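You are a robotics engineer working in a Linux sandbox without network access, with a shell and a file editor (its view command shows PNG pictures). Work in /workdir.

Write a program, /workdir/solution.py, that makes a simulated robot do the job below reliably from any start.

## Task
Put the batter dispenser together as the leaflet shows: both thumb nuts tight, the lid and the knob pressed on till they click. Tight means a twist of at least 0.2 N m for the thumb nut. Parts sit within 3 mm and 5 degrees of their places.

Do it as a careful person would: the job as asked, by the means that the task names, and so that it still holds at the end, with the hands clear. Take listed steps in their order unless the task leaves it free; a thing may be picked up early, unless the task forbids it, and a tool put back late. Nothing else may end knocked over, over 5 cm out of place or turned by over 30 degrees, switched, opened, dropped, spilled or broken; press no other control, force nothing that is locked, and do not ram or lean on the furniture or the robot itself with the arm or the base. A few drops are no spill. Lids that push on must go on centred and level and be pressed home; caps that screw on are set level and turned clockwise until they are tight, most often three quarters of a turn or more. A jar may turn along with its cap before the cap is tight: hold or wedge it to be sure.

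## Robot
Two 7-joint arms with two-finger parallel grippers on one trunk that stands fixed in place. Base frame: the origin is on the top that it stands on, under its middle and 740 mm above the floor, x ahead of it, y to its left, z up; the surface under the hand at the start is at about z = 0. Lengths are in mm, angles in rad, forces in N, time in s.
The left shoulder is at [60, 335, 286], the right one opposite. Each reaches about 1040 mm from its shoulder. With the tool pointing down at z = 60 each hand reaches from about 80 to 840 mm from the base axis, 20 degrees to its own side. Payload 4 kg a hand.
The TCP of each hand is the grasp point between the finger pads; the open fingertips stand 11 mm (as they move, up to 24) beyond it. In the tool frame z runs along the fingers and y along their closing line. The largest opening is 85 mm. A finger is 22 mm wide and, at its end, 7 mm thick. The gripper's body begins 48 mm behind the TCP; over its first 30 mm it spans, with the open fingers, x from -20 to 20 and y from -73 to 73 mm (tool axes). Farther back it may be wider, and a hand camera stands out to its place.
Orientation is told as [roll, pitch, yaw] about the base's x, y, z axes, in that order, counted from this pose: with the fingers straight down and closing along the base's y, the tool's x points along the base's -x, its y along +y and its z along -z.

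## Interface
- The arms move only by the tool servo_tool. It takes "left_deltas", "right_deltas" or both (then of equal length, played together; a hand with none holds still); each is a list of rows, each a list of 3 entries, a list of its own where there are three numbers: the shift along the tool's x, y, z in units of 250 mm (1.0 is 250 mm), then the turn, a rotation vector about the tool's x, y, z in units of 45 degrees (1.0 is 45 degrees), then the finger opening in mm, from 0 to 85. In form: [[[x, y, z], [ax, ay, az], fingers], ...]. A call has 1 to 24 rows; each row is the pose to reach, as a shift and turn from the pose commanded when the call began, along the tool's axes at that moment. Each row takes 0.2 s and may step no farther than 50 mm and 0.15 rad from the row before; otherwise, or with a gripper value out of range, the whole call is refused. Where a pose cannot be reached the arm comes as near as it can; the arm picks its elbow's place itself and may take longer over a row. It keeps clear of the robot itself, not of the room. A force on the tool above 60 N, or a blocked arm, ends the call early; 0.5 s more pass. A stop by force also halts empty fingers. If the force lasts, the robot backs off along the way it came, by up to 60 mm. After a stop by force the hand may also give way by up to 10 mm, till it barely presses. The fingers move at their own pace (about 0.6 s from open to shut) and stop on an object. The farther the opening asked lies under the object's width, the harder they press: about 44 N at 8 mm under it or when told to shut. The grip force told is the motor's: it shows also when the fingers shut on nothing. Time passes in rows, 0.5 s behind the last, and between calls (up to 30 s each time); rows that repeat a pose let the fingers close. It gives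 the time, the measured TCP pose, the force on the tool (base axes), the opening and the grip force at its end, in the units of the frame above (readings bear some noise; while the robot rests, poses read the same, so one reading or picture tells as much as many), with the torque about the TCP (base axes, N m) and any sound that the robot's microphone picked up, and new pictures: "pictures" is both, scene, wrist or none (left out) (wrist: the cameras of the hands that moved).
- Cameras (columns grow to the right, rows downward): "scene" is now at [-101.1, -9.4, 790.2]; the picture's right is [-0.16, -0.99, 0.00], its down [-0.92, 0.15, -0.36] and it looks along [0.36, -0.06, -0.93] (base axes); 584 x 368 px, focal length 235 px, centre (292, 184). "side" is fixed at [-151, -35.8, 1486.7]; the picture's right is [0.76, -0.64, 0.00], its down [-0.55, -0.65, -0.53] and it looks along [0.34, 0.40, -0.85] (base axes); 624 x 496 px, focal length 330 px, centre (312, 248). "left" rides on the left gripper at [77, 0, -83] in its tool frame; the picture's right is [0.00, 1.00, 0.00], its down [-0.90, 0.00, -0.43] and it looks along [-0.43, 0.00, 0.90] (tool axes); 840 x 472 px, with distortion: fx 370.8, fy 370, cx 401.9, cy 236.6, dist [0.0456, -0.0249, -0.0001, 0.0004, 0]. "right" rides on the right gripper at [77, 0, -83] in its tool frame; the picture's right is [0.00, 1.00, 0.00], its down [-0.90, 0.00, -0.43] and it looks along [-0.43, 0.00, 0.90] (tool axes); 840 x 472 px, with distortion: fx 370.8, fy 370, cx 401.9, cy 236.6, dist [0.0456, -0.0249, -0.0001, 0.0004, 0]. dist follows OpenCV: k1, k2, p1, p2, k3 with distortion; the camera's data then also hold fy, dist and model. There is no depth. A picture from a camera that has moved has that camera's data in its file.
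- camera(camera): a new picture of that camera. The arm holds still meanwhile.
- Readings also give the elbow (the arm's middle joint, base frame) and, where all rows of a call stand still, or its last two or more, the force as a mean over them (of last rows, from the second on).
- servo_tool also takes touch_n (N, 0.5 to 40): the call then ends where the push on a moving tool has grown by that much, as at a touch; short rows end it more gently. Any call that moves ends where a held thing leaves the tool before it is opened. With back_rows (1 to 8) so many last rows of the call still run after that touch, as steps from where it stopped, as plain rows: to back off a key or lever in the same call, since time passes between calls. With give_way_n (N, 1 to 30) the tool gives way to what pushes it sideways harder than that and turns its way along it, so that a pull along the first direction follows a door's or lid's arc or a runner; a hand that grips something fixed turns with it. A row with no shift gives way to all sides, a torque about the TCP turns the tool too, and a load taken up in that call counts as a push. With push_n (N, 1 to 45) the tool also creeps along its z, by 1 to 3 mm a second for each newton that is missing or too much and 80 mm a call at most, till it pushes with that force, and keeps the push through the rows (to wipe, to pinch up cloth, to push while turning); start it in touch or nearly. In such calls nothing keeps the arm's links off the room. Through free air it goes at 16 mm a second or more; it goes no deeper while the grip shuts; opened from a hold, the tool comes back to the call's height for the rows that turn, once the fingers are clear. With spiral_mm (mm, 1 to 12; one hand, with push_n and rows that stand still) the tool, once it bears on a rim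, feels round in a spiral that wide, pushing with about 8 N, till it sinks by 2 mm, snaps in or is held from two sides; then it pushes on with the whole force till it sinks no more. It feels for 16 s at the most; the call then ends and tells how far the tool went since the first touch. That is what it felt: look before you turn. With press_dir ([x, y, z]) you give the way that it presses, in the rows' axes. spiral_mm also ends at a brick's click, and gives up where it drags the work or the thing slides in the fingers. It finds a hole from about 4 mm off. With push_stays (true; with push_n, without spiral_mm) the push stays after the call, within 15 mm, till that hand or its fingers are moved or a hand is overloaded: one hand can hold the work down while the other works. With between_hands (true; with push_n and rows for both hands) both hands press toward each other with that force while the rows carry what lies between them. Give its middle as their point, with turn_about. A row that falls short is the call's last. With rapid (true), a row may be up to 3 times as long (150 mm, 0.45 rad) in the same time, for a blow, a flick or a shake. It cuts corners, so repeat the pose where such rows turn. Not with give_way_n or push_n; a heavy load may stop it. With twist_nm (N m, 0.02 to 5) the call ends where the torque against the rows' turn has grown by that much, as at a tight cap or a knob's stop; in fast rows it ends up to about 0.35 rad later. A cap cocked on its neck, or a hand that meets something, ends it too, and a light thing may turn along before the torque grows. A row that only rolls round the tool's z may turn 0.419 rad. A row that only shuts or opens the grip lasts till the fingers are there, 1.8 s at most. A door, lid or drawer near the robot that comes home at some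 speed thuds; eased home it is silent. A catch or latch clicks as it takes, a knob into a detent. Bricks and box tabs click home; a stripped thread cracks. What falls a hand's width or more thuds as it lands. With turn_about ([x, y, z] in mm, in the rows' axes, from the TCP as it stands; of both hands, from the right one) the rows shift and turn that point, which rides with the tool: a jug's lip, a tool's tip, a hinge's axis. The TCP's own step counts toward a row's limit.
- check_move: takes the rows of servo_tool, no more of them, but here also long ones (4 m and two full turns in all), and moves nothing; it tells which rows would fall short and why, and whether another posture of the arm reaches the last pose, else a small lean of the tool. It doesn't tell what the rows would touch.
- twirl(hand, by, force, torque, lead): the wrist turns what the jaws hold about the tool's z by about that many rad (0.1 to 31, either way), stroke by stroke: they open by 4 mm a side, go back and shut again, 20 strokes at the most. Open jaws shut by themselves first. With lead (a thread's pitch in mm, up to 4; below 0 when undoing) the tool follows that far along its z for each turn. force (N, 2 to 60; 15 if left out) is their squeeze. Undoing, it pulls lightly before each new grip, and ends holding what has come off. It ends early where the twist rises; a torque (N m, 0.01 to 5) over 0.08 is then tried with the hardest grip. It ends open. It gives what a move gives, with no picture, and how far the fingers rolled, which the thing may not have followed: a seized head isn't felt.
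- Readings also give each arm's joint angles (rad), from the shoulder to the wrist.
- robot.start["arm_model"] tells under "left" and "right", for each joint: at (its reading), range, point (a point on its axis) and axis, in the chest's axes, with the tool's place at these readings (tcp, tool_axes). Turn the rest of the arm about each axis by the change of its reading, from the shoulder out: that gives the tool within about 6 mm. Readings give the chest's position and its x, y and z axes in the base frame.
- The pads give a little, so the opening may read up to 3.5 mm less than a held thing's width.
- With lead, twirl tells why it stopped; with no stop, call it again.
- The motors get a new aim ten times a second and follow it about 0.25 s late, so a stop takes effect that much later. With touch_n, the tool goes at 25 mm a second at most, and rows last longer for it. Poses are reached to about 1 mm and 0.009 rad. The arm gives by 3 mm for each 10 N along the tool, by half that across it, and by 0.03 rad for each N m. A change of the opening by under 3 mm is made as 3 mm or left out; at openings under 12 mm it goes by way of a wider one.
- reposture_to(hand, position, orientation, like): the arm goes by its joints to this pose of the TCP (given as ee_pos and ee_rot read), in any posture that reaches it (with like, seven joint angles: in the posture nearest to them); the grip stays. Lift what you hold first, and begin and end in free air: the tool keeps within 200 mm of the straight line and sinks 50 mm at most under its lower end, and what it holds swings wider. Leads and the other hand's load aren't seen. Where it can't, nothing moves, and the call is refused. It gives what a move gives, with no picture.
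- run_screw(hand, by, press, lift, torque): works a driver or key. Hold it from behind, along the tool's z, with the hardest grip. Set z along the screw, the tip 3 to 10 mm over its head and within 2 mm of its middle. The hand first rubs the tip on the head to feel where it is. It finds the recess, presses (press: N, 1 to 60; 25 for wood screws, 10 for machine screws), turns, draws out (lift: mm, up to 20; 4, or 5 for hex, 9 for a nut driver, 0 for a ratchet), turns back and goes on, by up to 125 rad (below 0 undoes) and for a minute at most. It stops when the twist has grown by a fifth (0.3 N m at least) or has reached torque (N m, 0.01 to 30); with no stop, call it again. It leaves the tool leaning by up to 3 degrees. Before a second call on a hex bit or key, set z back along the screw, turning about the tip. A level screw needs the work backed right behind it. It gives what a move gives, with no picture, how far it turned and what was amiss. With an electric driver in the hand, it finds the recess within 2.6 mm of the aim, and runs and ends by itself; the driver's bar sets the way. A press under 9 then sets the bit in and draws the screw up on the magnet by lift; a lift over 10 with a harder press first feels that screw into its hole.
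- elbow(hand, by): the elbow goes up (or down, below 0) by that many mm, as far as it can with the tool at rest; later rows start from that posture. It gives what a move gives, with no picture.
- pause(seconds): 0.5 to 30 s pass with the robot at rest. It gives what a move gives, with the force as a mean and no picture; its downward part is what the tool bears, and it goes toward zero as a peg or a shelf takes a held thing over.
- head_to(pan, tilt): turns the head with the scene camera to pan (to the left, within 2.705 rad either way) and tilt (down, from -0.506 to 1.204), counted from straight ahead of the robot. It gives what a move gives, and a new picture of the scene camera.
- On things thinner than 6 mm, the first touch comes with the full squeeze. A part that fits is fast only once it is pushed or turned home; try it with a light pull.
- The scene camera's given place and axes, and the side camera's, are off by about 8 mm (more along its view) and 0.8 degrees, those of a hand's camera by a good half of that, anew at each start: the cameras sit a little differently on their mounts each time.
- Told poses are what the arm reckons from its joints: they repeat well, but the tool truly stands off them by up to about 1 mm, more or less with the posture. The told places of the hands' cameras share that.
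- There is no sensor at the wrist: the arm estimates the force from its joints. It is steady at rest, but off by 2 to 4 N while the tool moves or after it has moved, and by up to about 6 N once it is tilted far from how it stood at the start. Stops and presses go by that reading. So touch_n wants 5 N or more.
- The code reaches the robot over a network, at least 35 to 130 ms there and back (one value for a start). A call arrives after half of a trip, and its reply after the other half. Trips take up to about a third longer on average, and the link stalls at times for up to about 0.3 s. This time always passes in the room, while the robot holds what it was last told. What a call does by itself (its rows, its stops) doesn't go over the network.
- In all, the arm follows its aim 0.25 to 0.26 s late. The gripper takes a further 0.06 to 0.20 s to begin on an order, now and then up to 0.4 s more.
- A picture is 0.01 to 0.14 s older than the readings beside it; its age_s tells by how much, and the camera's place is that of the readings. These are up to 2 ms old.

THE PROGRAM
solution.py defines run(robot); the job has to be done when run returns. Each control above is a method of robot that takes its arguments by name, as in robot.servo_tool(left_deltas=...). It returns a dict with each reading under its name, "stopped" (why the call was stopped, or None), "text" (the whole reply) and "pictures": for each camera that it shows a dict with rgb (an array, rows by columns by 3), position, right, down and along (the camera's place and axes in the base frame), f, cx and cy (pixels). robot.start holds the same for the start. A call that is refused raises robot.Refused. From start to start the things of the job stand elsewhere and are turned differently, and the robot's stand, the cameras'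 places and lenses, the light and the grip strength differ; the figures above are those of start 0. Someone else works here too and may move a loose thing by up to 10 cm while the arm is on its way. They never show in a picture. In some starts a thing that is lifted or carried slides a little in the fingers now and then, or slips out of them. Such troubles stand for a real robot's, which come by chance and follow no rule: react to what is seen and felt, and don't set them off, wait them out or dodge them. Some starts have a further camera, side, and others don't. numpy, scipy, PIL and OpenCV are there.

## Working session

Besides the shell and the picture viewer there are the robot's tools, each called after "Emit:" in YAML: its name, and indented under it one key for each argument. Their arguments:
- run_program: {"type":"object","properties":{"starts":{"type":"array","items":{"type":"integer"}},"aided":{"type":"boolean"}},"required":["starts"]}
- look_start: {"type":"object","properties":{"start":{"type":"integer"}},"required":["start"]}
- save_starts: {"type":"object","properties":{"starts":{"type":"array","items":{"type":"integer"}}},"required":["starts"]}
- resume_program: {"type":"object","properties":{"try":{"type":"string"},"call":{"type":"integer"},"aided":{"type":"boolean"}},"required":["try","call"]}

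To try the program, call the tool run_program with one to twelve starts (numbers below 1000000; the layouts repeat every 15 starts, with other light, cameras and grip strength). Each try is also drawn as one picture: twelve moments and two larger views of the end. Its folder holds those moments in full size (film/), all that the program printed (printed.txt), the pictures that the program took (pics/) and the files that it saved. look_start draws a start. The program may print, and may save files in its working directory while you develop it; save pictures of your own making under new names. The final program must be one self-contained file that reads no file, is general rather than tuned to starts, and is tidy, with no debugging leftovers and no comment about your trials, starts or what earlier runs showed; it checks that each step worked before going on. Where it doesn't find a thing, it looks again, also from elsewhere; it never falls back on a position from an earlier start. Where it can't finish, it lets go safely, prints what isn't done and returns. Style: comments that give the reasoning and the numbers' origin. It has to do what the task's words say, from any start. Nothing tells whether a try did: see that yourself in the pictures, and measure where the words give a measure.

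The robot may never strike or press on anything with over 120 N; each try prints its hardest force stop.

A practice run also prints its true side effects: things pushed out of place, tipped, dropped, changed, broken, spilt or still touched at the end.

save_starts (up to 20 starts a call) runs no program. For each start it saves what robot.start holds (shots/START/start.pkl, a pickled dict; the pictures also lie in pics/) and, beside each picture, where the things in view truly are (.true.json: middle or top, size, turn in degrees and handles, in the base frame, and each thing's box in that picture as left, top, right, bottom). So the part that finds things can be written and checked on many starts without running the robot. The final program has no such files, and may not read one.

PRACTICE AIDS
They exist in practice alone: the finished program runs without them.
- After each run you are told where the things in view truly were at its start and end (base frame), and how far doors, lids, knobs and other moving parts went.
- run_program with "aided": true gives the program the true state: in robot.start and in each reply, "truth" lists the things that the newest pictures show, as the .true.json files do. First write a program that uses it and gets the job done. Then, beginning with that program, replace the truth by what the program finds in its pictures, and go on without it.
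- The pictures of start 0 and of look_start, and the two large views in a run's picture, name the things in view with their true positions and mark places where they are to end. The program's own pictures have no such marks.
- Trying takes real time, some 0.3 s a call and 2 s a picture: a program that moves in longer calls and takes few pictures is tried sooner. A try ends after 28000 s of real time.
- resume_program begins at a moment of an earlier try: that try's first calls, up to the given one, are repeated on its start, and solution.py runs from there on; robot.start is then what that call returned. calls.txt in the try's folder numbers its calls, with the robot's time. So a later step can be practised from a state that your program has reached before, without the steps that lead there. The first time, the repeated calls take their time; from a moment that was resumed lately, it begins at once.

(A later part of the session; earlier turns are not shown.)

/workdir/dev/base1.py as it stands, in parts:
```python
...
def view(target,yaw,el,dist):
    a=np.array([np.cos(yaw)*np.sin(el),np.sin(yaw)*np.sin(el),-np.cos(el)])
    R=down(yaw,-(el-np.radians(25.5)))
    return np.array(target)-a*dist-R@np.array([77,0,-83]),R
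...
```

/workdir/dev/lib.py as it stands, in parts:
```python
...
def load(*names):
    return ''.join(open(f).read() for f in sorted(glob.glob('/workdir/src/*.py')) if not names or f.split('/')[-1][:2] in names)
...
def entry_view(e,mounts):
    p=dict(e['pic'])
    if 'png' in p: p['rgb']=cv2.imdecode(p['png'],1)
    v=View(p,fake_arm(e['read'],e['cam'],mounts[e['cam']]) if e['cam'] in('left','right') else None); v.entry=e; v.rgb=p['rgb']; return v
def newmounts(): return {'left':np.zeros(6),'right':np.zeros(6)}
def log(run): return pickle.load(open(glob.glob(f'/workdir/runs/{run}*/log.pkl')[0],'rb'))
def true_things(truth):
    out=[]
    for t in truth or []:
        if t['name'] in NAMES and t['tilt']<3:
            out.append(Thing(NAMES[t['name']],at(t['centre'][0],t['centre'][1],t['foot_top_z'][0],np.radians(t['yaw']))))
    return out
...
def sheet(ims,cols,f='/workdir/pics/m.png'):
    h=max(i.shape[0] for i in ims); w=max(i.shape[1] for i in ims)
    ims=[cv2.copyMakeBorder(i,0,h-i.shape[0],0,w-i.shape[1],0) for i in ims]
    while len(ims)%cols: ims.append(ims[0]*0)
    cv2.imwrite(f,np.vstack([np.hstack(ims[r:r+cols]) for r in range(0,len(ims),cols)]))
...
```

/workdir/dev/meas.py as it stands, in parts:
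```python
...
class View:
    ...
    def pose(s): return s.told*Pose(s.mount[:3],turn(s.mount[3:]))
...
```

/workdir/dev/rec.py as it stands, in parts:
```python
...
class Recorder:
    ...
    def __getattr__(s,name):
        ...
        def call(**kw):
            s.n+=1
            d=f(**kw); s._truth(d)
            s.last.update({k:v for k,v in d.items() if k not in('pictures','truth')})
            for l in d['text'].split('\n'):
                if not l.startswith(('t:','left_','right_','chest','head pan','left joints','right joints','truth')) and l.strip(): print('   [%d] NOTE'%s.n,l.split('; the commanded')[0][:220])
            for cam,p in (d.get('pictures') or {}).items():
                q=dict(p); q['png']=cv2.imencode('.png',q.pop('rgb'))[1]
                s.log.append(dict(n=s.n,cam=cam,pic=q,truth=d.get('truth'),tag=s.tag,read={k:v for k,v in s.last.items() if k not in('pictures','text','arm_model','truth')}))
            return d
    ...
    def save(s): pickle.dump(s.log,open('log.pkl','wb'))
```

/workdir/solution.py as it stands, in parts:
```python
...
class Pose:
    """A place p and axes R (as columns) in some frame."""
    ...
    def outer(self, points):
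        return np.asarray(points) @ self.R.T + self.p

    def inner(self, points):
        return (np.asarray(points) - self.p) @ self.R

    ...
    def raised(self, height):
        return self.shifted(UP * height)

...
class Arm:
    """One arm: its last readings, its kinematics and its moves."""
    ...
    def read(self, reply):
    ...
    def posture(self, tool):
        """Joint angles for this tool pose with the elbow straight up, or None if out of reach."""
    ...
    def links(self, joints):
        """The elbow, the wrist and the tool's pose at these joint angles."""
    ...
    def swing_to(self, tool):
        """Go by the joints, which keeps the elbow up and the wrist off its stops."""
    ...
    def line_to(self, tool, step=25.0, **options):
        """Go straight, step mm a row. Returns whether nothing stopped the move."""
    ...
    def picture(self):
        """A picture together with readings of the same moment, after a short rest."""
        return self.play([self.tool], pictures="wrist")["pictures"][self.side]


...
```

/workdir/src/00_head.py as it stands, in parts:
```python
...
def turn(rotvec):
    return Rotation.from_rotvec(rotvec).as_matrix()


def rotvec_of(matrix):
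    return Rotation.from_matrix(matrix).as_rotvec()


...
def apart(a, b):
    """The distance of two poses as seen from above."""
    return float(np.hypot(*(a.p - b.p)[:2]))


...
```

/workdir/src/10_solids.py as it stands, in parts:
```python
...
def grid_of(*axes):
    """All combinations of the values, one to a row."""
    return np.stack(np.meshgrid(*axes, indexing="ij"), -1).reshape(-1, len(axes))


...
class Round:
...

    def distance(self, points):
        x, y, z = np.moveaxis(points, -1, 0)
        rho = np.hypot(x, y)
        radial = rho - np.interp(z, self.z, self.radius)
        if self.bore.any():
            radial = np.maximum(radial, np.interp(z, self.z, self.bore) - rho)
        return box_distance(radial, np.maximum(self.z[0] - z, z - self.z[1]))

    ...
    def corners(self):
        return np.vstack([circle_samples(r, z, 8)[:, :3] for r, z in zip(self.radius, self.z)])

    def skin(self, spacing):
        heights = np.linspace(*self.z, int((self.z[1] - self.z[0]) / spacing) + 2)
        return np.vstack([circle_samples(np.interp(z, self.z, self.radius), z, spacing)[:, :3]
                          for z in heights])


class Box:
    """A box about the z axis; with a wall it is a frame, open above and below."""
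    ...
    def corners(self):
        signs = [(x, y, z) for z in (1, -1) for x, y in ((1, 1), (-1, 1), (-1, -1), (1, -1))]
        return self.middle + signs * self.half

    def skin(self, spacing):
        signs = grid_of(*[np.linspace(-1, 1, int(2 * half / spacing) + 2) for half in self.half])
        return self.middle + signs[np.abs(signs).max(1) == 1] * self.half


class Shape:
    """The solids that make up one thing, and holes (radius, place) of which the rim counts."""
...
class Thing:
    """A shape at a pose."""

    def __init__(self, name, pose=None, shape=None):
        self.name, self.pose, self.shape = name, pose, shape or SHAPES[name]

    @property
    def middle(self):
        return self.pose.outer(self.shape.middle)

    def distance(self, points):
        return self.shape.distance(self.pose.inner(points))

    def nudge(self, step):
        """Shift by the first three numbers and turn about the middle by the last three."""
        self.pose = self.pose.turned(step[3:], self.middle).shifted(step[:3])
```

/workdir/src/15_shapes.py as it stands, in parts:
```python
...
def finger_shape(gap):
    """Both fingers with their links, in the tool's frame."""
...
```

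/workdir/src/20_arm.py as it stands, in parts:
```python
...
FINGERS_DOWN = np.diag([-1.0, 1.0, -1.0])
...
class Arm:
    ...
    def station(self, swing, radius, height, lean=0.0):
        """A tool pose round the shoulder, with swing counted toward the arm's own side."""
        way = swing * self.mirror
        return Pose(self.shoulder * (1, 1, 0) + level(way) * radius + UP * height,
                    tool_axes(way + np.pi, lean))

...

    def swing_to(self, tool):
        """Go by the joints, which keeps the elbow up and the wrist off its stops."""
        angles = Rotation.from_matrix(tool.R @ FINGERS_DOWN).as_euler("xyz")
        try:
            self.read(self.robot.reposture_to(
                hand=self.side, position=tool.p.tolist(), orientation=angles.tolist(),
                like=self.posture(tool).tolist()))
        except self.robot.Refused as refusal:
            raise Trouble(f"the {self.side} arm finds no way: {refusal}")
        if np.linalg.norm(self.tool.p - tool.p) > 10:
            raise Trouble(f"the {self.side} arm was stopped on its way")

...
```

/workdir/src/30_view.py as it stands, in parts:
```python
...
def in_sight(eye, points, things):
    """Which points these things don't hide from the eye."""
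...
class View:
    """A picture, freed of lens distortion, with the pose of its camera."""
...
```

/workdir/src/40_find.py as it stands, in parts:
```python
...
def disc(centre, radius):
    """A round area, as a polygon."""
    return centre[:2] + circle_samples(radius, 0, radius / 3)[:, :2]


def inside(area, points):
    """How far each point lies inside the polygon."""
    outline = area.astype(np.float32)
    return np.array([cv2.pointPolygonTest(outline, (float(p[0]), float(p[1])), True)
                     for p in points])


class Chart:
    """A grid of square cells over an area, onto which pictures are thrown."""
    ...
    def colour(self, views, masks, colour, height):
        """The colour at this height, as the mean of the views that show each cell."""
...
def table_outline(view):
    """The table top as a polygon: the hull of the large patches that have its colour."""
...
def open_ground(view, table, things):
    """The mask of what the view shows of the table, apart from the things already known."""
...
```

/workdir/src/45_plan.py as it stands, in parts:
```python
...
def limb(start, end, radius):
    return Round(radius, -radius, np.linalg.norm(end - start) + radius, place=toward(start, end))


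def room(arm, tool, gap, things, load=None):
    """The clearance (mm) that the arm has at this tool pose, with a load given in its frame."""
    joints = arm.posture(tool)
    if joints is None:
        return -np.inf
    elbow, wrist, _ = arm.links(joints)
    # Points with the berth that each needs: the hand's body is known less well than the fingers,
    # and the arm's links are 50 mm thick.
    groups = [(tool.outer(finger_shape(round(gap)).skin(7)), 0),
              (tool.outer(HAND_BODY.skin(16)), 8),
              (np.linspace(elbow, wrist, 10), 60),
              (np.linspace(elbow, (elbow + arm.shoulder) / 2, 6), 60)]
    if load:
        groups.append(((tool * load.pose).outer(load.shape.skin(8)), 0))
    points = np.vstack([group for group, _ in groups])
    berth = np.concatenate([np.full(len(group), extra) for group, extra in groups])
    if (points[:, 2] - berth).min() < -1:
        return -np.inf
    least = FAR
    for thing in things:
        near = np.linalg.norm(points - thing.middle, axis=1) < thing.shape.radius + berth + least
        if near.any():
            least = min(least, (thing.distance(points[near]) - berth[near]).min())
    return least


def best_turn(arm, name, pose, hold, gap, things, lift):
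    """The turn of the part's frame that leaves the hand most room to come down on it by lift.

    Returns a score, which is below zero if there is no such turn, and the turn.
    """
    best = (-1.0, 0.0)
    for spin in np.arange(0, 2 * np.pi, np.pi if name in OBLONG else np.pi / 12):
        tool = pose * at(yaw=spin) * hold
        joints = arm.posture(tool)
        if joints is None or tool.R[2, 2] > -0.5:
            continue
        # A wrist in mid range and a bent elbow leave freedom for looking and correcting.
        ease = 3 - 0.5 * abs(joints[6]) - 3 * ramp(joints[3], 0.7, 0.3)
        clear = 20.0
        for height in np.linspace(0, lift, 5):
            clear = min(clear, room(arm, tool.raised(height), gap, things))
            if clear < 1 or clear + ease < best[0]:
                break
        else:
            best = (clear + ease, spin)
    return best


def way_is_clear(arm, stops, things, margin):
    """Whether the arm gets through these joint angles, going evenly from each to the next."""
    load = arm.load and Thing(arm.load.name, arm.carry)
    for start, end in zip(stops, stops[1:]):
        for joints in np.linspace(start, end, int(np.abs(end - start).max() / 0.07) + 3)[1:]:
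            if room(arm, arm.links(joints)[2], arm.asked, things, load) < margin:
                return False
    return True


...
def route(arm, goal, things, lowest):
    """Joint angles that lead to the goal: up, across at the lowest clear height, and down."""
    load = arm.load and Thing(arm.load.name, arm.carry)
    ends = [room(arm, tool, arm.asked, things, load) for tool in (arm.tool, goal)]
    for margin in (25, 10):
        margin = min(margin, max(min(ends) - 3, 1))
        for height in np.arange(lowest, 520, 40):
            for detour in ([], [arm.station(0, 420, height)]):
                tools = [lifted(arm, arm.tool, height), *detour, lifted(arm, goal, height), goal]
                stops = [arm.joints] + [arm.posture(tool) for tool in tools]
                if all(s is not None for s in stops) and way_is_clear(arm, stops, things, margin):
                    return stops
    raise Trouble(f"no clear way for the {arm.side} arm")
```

View /workdir/pics/m.png

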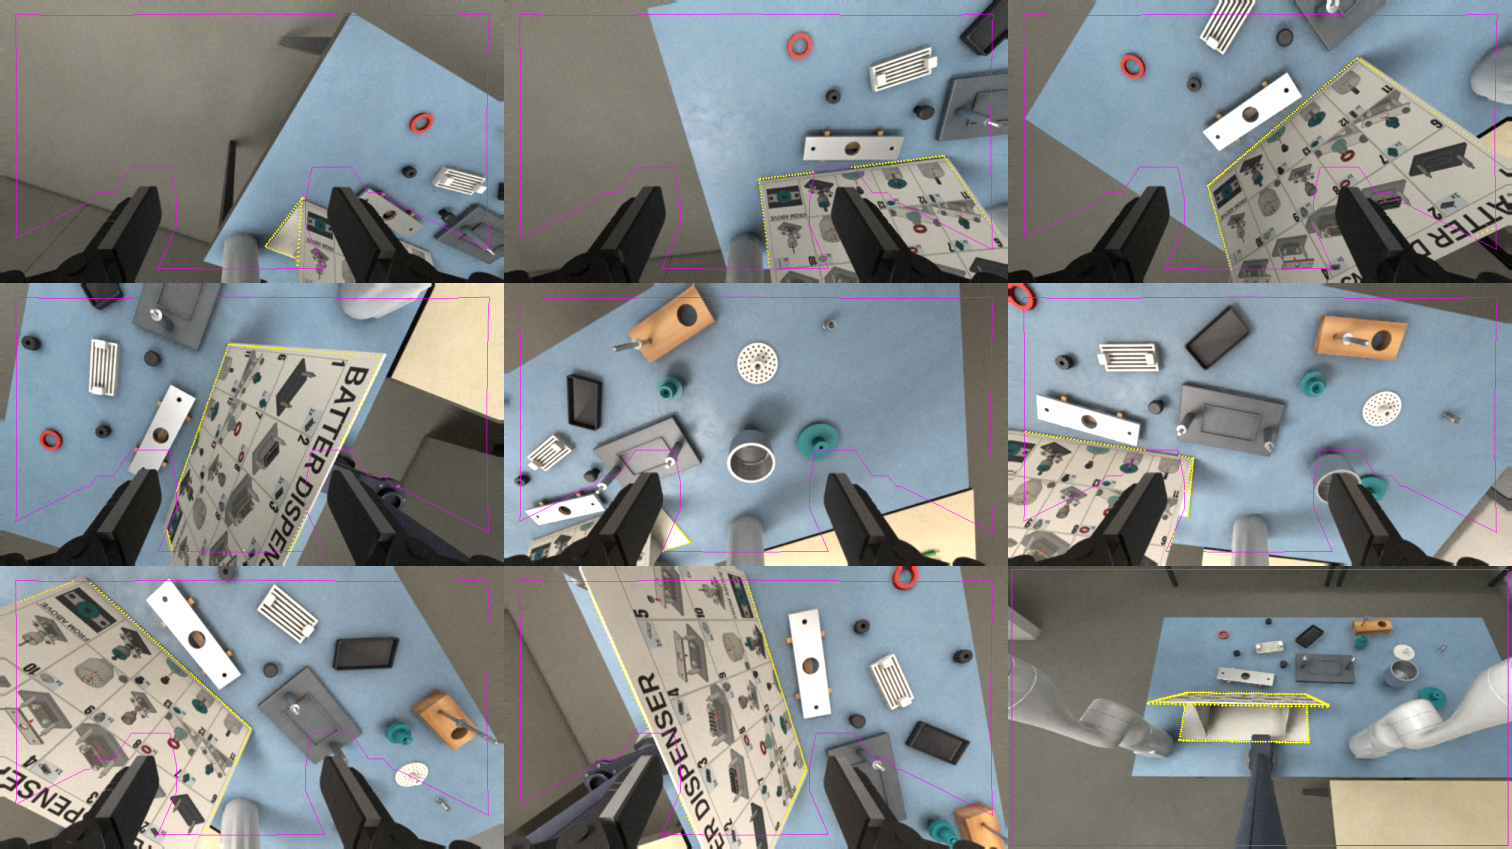

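```bash
cd /workdir && cat > src/50_bench.py <<'E'


# ---------------------------------------------------------------- the robot at its table

# Till the things on the table are known, all the room up to the leaflet's height is taken.
UNKNOWN = Thing("unknown", Pose(), Shape(Box(3000, 3000, 0, 290)))
SURVEY_HEIGHT = 370.0


class Bench:
    """Both arms, what is known to stand on the table, and the ways of getting about and looking."""

    def __init__(self, robot):
        self.robot = robot
        self.arms = [Arm(robot, "left"), Arm(robot, "right")]
        self.things = [UNKNOWN]
        self.table = None
        self.busy = None  # the arm that is out of its parking place

    def others(self, *skipped):
        """All things but these and what is being carried."""
        skipped += tuple(arm.load for arm in self.arms)
        return [thing for thing in self.things if thing not in skipped]

    def obstacles(self, arm, *skipped):
        """What the arm has to keep off, given that the other arm is parked."""
        other = self.arms[1 - self.arms.index(arm)]
        elbow, wrist, tool = other.links(other.posture(self.parking(other)))
        limbs = Shape(limb(other.shoulder, elbow, 55), limb(elbow, wrist, 55),
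                      limb(wrist, tool.p, 80))
        return self.others(*skipped) + [Thing("trunk", Pose(), TRUNK), Thing("arm", Pose(), limbs)]

    @staticmethod
    def parking(arm):
        return arm.station(1.3, 390, 380)

    def use(self, arm):
        """Only one arm is over the table at a time."""
        if self.busy not in (None, arm):
            self.travel(self.busy, self.parking(self.busy))
        self.busy = arm

    def travel(self, arm, goal):
        """Cross the table above the loose things, since someone may have moved them."""
        tallest = max([0] + [thing.top for thing in self.others() if thing.name in LOOSE])
        bottom = arm.tool.p[2] - 24
        if arm.load:
            bottom = min(bottom, arm.load.pose.outer(arm.load.shape.corners)[:, 2].min())
        lowest = tallest + 15 + arm.tool.p[2] - bottom
        if apart(arm.tool, goal) < 130:
            lowest = min(arm.tool.p[2], goal.p[2])
        stops = route(arm, goal, self.obstacles(arm), lowest)
        for start, end in zip(stops, stops[1:]):
            # Wide swings go in pieces, as each has to keep near its own straight line.
            for joints in np.linspace(start, end, int(abs(end[0] - start[0]) / 1.2) + 2)[1:]:
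                if np.abs(joints - arm.joints).max() > 0.02:
                    arm.swing_to(arm.links(joints)[2])

    def open_up(self):
        """Lift both hands over the leaflet's height and park them, which clears the head's view."""
        for arm in self.arms:
            arm.line_to(arm.tool.raised(max(0, SURVEY_HEIGHT - arm.tool.p[2])))
        for arm in sorted(self.arms, key=lambda arm: -arm.tool.p[1] * arm.mirror):
            self.travel(arm, self.parking(arm))
        self.table = table_outline(View(self.robot.head_to(pan=0.0, tilt=1.2)["pictures"]["scene"]))

    def survey(self, area, twist=0.0):
        """Hand-camera views from above that show each spot of the area at least twice.

        twist (rad) turns all the stations, so that a second survey looks from elsewhere.
        """
        cells = grid_of(*[np.arange(low, high, 30.0)
                          for low, high in zip(area.min(0), area.max(0))], [0.0])
        cells = cells[(inside(area, cells) > 0) & (inside(self.table, cells) > 0)]
        options = []
        for arm in self.arms:
            obstacles = self.obstacles(arm)
            for swing in np.arange(-1.9, 1.4, 0.3) + twist:
                for radius, lean in ((300, 0.3), (450, 0), (540, 0.3), (700, 0.7)):
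                    tool = arm.station(swing, radius, SURVEY_HEIGHT + 30 * lean, lean)
                    if room(arm, tool, arm.asked, obstacles) > 25:
                        options.append((arm, swing, tool, self.coverage(tool, cells)))
        wanted, chosen = np.full(len(cells), 2), []
        while options:
            gains = [wanted[covered].sum() for *_, covered in options]
            if max(gains) < min(20, len(cells) / 4):
                break
            chosen.append(options.pop(np.argmax(gains)))
            wanted = np.maximum(wanted - chosen[-1][3], 0)
        views = []
        for arm, _, tool, _ in sorted(chosen, key=lambda c: (c[0] is not self.busy, c[0].side, -c[1])):
            self.use(arm)
            self.travel(arm, tool)
            views.append(View(arm.picture(), arm))
        return views

    def coverage(self, tool, cells):
        """Which cells the hand camera has from this pose: near, and above the fingers' image."""
        camera = tool * CAMERA
        x, y, z = camera.inner(cells).T
        covered = ((np.abs(x) < 0.9 * z) & (y > -0.52 * z) & (y < 0.15 * z)
                   & (np.linalg.norm(cells - camera.p, axis=1) < 620))
        blinds = [thing for thing in self.things if thing.name == "leaflet"]
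        covered[covered] = in_sight(camera.p, cells[covered], blinds + [Thing("trunk", Pose(), TRUNK)])
        return covered
E
python - <<'E'
f='/workdir/src/10_solids.py'
s=open(f).read()
s=s.replace('''    def distance(self, points):
        return self.shape.distance(self.pose.inner(points))
''','''    @property
    def top(self):
        return self.pose.outer(self.shape.corners)[:, 2].max()

    def distance(self, points):
        return self.shape.distance(self.pose.inner(points))
''')
open(f,'w').write(s)
f='/workdir/src/50_bench.py'
s=open(f).read()
s=s.replace("if thing.name in LOOSE])","if thing.loose])")
open(f,'w').write(s)
f='/workdir/src/10_solids.py'
s=open(f).read()
s=s.replace('''shape or SHAPES[name]
''','''shape or SHAPES[name]
        self.loose = name != "leaflet"  # small, and not yet built in
''')
open(f,'w').write(s)
E
cat > dev/survey.py <<'E'
def run(robot):
    r=Recorder(robot); np.set_printoptions(suppress=True,precision=2,linewidth=200)
    try:
        b=Bench(r); UNKNOWN.loose=False
        b.open_up(); t=time.time()
        V=b.survey(b.table); print(len(V),'views',[v.arm.side[0] for v in V].count('l'),'left; t',r.last['t'],'real',round(time.time()-t))
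    except Exception: traceback.print_exc()
    r.save()
E
cat > dev/build.sh <<'E'
cd /workdir; cat src/*.py "$@" > solution.py; python -c "import ast;ast.parse(open('solution.py').read())"
E
sh dev/build.sh dev/rec.py dev/survey.py
```

```text
(no output)
```

Emit:
run_program:
  starts: [1,2]
  aided: true

```text
start 1: the program ran to its end; ended at 108 s after 69 calls; force stops 0; side effects: none; picture: runs/011_start1/film.png
truly, at the start (base frame, mm): dispenser stand middle [427.0, 160.0, 48.0], turned -137.0 degrees; drip tray middle [557.0, 283.0, 9.0], turned 43.0 degrees; drip grid middle [718.0, 328.0, 14.0], turned -29.0 degrees; bridge plate middle [580.0, 444.0, 18.0], turned 55.0 degrees; nozzle middle [165.0, -260.0, 30.0], turned -119.0 degrees; seal ring middle [780.0, 457.0, 4.0], turned -173.0 degrees; hopper middle [178.0, 255.0, 50.0], turned -179.0 degrees; strainer middle [200.0, -137.0, 14.0], turned -163.0 degrees; valve rod middle [401.0, -83.0, 72.0], turned 49.0 degrees; spring middle [288.0, 43.0, 16.0], turned 50.0 degrees; thumb nut middle [819.0, 324.0, 9.0], turned 118.0 degrees; thumb nut middle [513.0, 97.0, 9.0], turned -9.0 degrees; hopper lid middle [131.0, 38.0, 17.0], turned -61.0 degrees; lift knob middle [654.0, 393.0, 14.0], turned 79.0 degrees; leaflet middle [381.0, 531.0, 133.0], turned 54.0 degrees; drying block middle [371.0, -117.0, 15.0], turned 49.0 degrees
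truly, at the end (base frame, mm): dispenser stand middle [427.0, 160.0, 48.0], turned -137.0 degrees; drip tray middle [557.0, 283.0, 9.0], turned 43.0 degrees; drip grid middle [718.0, 328.0, 14.0], turned -29.0 degrees; bridge plate middle [580.0, 444.0, 18.0], turned 55.0 degrees; nozzle middle [165.0, -260.0, 30.0], turned -119.0 degrees; seal ring middle [780.0, 457.0, 4.0], turned -173.0 degrees; hopper middle [178.0, 255.0, 50.0], turned -179.0 degrees; strainer middle [200.0, -137.0, 14.0], turned -163.0 degrees; valve rod middle [401.0, -83.0, 72.0], turned 49.0 degrees; spring middle [288.0, 43.0, 16.0], turned 50.0 degrees; thumb nut middle [819.0, 324.0, 9.0], turned 118.0 degrees; thumb nut middle [513.0, 97.0, 9.0], turned -9.0 degrees; hopper lid middle [131.0, 38.0, 17.0], turned -61.0 degrees; lift knob middle [654.0, 393.0, 14.0], turned 79.0 degrees; leaflet middle [381.0, 531.0, 133.0], turned 54.0 degrees; drying block middle [371.0, -117.0, 15.0], turned 49.0 degrees
16 views 11 left; t 108.3 real 44

start 2: the program ran to its end; ended at 2 s after 2 calls; force stops 0; side effects: none; picture: runs/011_start2/film.png
truly, at the start (base frame, mm): dispenser stand middle [410.0, 121.0, 48.0], turned 36.0 degrees; drip tray middle [614.0, 239.0, 9.0], turned -178.0 degrees; drip grid middle [595.0, 69.0, 14.0], turned 61.0 degrees; bridge plate middle [556.0, 372.0, 18.0], turned 40.0 degrees; nozzle middle [249.0, -277.0, 30.0], turned -38.0 degrees; seal ring middle [689.0, 342.0, 4.0], turned -145.0 degrees; hopper middle [245.0, -17.0, 50.0], turned -132.0 degrees; strainer middle [174.0, -320.0, 14.0], turned -133.0 degrees; valve rod middle [313.0, -93.0, 72.0], turned 70.0 degrees; spring middle [394.0, -183.0, 16.0], turned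 50.0 degrees; thumb nut middle [732.0, 289.0, 9.0], turned 109.0 degrees; thumb nut middle [407.0, -51.0, 9.0], turned 177.0 degrees; hopper lid middle [108.0, -58.0, 17.0], turned -56.0 degrees; lift knob middle [828.0, 329.0, 14.0], turned -178.0 degrees; leaflet middle [384.0, 500.0, 133.0], turned 36.0 degrees; wooden rest middle [556.0, 372.0, 7.0], turned 40.0 degrees
truly, at the end (base frame, mm): dispenser stand middle [410.0, 121.0, 48.0], turned 36.0 degrees; drip tray middle [614.0, 239.0, 9.0], turned -178.0 degrees; drip grid middle [595.0, 69.0, 14.0], turned 61.0 degrees; bridge plate middle [556.0, 372.0, 18.0], turned 40.0 degrees; nozzle middle [249.0, -277.0, 30.0], turned -38.0 degrees; seal ring middle [689.0, 342.0, 4.0], turned -145.0 degrees; hopper middle [245.0, -17.0, 50.0], turned -132.0 degrees; strainer middle [174.0, -320.0, 14.0], turned -133.0 degrees; valve rod middle [313.0, -93.0, 72.0], turned 70.0 degrees; spring middle [394.0, -183.0, 16.0], turned 50.0 degrees; thumb nut middle [732.0, 289.0, 9.0], turned 109.0 degrees; thumb nut middle [407.0, -51.0, 9.0], turned 177.0 degrees; hopper lid middle [108.0, -58.0, 17.0], turned -56.0 degrees; lift knob middle [828.0, 329.0, 14.0], turned -178.0 degrees; leaflet middle [384.0, 500.0, 133.0], turned 36.0 degrees; drying block middle [298.0, -136.0, 15.0], turned 70.0 degrees
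Traceback (most recent call last):
  File "solution.py", line 1120, in run
    b.open_up(); t=time.time()
    ~~~~~~~~~^^
  File "solution.py", line 1049, in open_up
    self.travel(arm, self.parking(arm))
    ~~~~~~~~~~~^^^^^^^^^^^^^^^^^^^^^^^^
  File "solution.py", line 1037, in travel
    stops = route(arm, goal, self.obstacles(arm), lowest)
  File "solution.py", line 985, in route
    raise Trouble(f"no clear way for the {arm.side} arm")
<run_path>.Trouble: no clear way for the left arm
```

```bash
cd /workdir && cat > /tmp/t3.py <<'E'
exec(open('/workdir/dev/lib.py').read())
for n in range(15):
    s=pickle.load(open(f'/workdir/shots/{n}/start.pkl','rb'))
    print(n,*[ (k[0],np.round(s[k+'_ee_pos']),np.array(s[k+'_joint angles']).round(1)) for k in('left','right')])
E
python /tmp/t3.py | sed 's/array//g'
```

```text
0 ('l', ([494., 510., 295.]), ([ 0. ,  0.4,  0.6,  1.4, -0.3,  1.4, -2.5])) ('r', ([376., -12., 289.]), ([ 0.7,  0.4, -0.1,  1.5,  0. ,  1.3,  2.3]))
1 ('l', ([353., 518., 380.]), ([-0.2,  0.1,  0.4,  1.5, -0. ,  1.5, -2.5])) ('r', ([376.,   3., 322.]), ([ 0.8,  0.4,  0. ,  1.4, -0. ,  1.4,  2.3]))
2 ('l', ([439., 322., 333.]), ([-0.9,  0.4, -1.3,  1.6,  0.4,  1.5,  2.7])) ('r', ([ 356., -119.,  379.]), ([ 0.3,  0.1, -0.4,  1.5,  0.1,  1.5,  2.5]))
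3 ('l', ([388., 381., 360.]), ([ 1.8, -0.6,  1.2,  1.7,  0.6,  1.7,  2.5])) ('r', ([373., -48., 341.]), ([ 0.6,  0.3, -0.1,  1.4,  0. ,  1.4,  2.4]))
4 ('l', ([416., 350., 355.]), ([ 2. , -0.7,  1.3,  1.6,  0.7,  1.7,  2.4])) ('r', ([376., -25., 368.]), ([ 0.8,  0.3,  0. ,  1.3, -0. ,  1.5,  2.4]))
5 ('l', ([429., 457., 344.]), ([ 0.4,  0.2,  0.9,  1.6, -0.2,  1.4, -2.6])) ('r', ([375.,  30., 332.]), ([ 0.9,  0.4,  0. ,  1.3, -0. ,  1.5,  2.3]))
6 ('l', ([410., 434., 275.]), ([ 0.5,  0.2,  1. ,  1.8, -0.2,  1.2, -2.6])) ('r', ([376.,  -4., 325.]), ([ 0.8,  0.3,  0. ,  1.4, -0. ,  1.4,  2.4]))
7 ('l', ([454., 520., 354.]), ([-0. ,  0.3,  0.6,  1.4, -0.2,  1.5, -2.5])) ('r', ([375., -30., 335.]), ([ 0.7,  0.3, -0.1,  1.4,  0. ,  1.4,  2.4]))
8 ('l', ([402., 507., 344.]), ([-0.1,  0.2,  0.5,  1.6, -0.1,  1.4, -2.6])) ('r', ([370.,  71., 339.]), ([ 0.9,  0.5,  0.1,  1.1, -0. ,  1.5,  2.3]))
9 ('l', ([399., 369., 306.]), ([ 1.9, -0.7,  1.3,  1.8,  0.7,  1.6,  2.4])) ('r', ([376.,   1., 299.]), ([ 0.8,  0.4, -0. ,  1.4,  0. ,  1.3,  2.3]))
10 ('l', ([457., -49., 380.]), ([ 0.8,  0.6,  0.1,  0.8, -0. ,  1.8,  2.4])) ('r', ([ 446., -490.,  365.]), ([ 0.2,  0.3,  0.9,  1.4, -0.2,  1.5, -2.5]))
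11 ('l', ([429., 481., 380.]), ([ 0.4,  0.3,  1. ,  1.4, -0.2,  1.6, -2.5])) ('r', ([374.,  33., 250.]), ([ 0.8,  0.5, -0.1,  1.5,  0. ,  1.2,  2.3]))
12 ('l', ([448., 405., 319.]), ([ 0.3,  0.2,  0.6,  1.6, -0.1,  1.4, -2.8])) ('r', ([376., -21., 272.]), ([ 0.7,  0.4, -0.1,  1.5,  0. ,  1.2,  2.3]))
13 ('l', ([467., 512., 359.]), ([-0. ,  0.3,  0.6,  1.3, -0.2,  1.5, -2.5])) ('r', ([372.,  59., 300.]), ([ 0.9,  0.5,  0. ,  1.3, -0. ,  1.4,  2.3]))
14 ('l', ([456., 401., 373.]), ([ 0.4,  0.2,  0.8,  1.4, -0.2,  1.5, -2.8])) ('r', ([376.,  -8., 279.]), ([ 0.8,  0.4, -0. ,  1.5,  0. ,  1.3,  2.3]))
```

```bash
cd /workdir && python - <<'E'
def sub(f,a,b):
    s=open(f).read(); assert s.count(a)>=1,(f,a); open(f,'w').write(s.replace(a,b))
f='src/45_plan.py'
sub(f,'''def room(arm, tool, gap, things, load=None):
    """The clearance (mm) that the arm has at this tool pose, with a load given in its frame."""
    joints = arm.posture(tool)
    if joints is None:
        return -np.inf
    elbow, wrist, _ = arm.links(joints)
''','''def room(arm, joints, things, gap=None):
    """The clearance (mm) at these joint angles: as the hand is, or empty and open by gap."""
    if joints is None:
        return -np.inf
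    elbow, wrist, tool = arm.links(joints)
''')
sub(f,"finger_shape(round(gap)).skin(7)","finger_shape(round(gap or arm.gap)).skin(7)")
sub(f,'''    if load:
        groups.append(((tool * load.pose).outer(load.shape.skin(8)), 0))
''','''    if arm.load and not gap:
        groups.append(((tool * arm.carry).outer(arm.load.shape.skin(8)), 0))
''')
sub(f,"room(arm, tool.raised(height), gap, things)","room(arm, arm.posture(tool.raised(height)), things, gap)")
sub(f,'''    load = arm.load and Thing(arm.load.name, arm.carry)
''','')
sub(f,"room(arm, arm.links(joints)[2], arm.asked, things, load)","room(arm, joints, things)")
sub(f,"[room(arm, tool, arm.asked, things, load) for tool in (arm.tool, goal)]","[room(arm, joints, things) for joints in (arm.joints, arm.posture(goal))]")
f='src/50_bench.py'
sub(f,"room(arm, tool, arm.asked, obstacles)","room(arm, arm.posture(tool), obstacles)")
sub(f,"arm.swing_to(arm.links(joints)[2])","arm.swing_to(joints)")
f='src/20_arm.py'
sub(f,'''    def swing_to(self, tool):
        """Go by the joints, which keeps the elbow up and the wrist off its stops."""
''','''    def swing_to(self, joints):
        """Go by the joints, which keeps the elbow up and the wrist off its stops."""
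        tool = self.links(joints)[2]
''')
sub(f,"like=self.posture(tool).tolist()","like=joints.tolist()")
sub('src/10_solids.py','''self.loose = name != "leaflet"  # small, and not yet built in''','''self.loose = not shape and name != "leaflet"  # small, and not yet built in''')
sub('dev/survey.py','; UNKNOWN.loose=False','')
E
cat > dev/kin.py <<'E'
# kinematic stand-in for the robot, for checking the planner without pictures
from scipy.optimize import least_squares
class Kin:
    class Refused(Exception): pass
    def __init__(s,n):
        s.start=pickle.load(open(f'/workdir/shots/{n}/start.pkl','rb')); s.d={k:v for k,v in s.start.items() if k.startswith(('left_','right_'))}
        s.d.update(text='',stopped=None); s.m={k:Arm(s,k) for k in('left','right')}; s.swings=0; s.path=0
    def put(s,k,q,tool):
        s.path+=np.linalg.norm(tool.p-s.d[k+'_ee_pos'])
        s.d[k+'_joint angles']=q; s.d[k+'_ee_pos']=tool.p; s.d[k+'_ee_rot']=Rotation.from_matrix(tool.R@FINGERS_DOWN).as_euler('xyz'); return dict(s.d,pictures={k:None,'scene':None})
    def reposture_to(s,hand,position,orientation,like):
        s.swings+=1; q=np.array(like); return s.put(hand,q,s.m[hand].links(q)[2])
    def servo_tool(s,**kw):
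        k='left' if 'left_deltas' in kw else 'right'; a=s.m[k]; a.read(s.d); r=kw[k+'_deltas'][-1]
        tool=a.tool*Pose(np.array(r[0])*250,turn(np.array(r[1])*np.pi/4)); q=a.posture(tool); s.d[k+'_finger_gap']=r[2]
        if q is None or abs(a.joints[2])>.05:
            f=lambda q:np.r_[a.links(q)[2].p-tool.p,300*rotvec_of(a.links(q)[2].R@tool.R.T),q-a.joints]
            o=least_squares(f,a.joints); q=o.x
            if abs(a.joints[2])<=.05: print('   !! line off the planned range',k,tool.p,q)
        return s.put(k,q,tool)
    def head_to(s,**kw): return dict(pictures={'scene':None})
E
cat > /tmp/t3.py <<'E'
exec(open('/workdir/dev/lib.py').read()); exec(open('/workdir/dev/kin.py').read())
table_outline=lambda v:None; View=lambda *a:None
for n in range(15):
    r=Kin(n); b=Bench(r); t=time.time()
    try: b.open_up(); print(n,r.swings,round(r.path),round(time.time()-t,1))
    except Trouble as e: print(n,e)
E
python /tmp/t3.py
```

```text
0 5 1378 0.1
1 4 1173 0.1
2 6 1303 0.2
3 6 1516 0.4
4 6 1609 0.4
5 4 1322 0.1
6 4 1438 0.2
7 5 1210 0.1
8 5 1316 0.1
9 5 1701 0.4
10 5 1302 0.1
11 5 1366 0.1
12 5 1430 0.2
13 4 1374 0.1
14 4 1389 0.2
```

```bash
cd /workdir && cat > /tmp/t2.py <<'E'
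exec(open('/workdir/dev/lib.py').read())
ims=[]
for run in('010_start10','011_start1','010_start0'):
    L=log(run); M=newmounts(); V=[entry_view(e,M) for e in L]
    T={}
    for e in L:
        for t in true_things(e['truth']): T[t.name]=t
    S=[v for v in V if not v.arm][0]; W=[v for v in V if v.arm]
    table=table_outline(S); c=Chart(disc(np.array([350,0.]),800),0,4)
    masks=[open_ground(v,table,[]) for v in W]
    for h,ms,col in((3,masks,'grey'),(3,masks,'white'),(132,[v.unhidden for v in W],'white')):
        m=c.colour(W,ms,col,h); im=cv2.cvtColor((m*255).astype(np.uint8),8)
        cv2.polylines(im,[np.int32((table-c.corner)/4)],True,(0,255,0))
        t=T['leaflet']; cv2.polylines(im,[np.int32((t.pose.outer(t.shape.solids[1].corners()[:4])[:,:2]-c.corner)/4)],True,(0,0,255))
        ims.append(im)
sheet(ims,3)
E
python /tmp/t2.py
```

```text
(no output)
```

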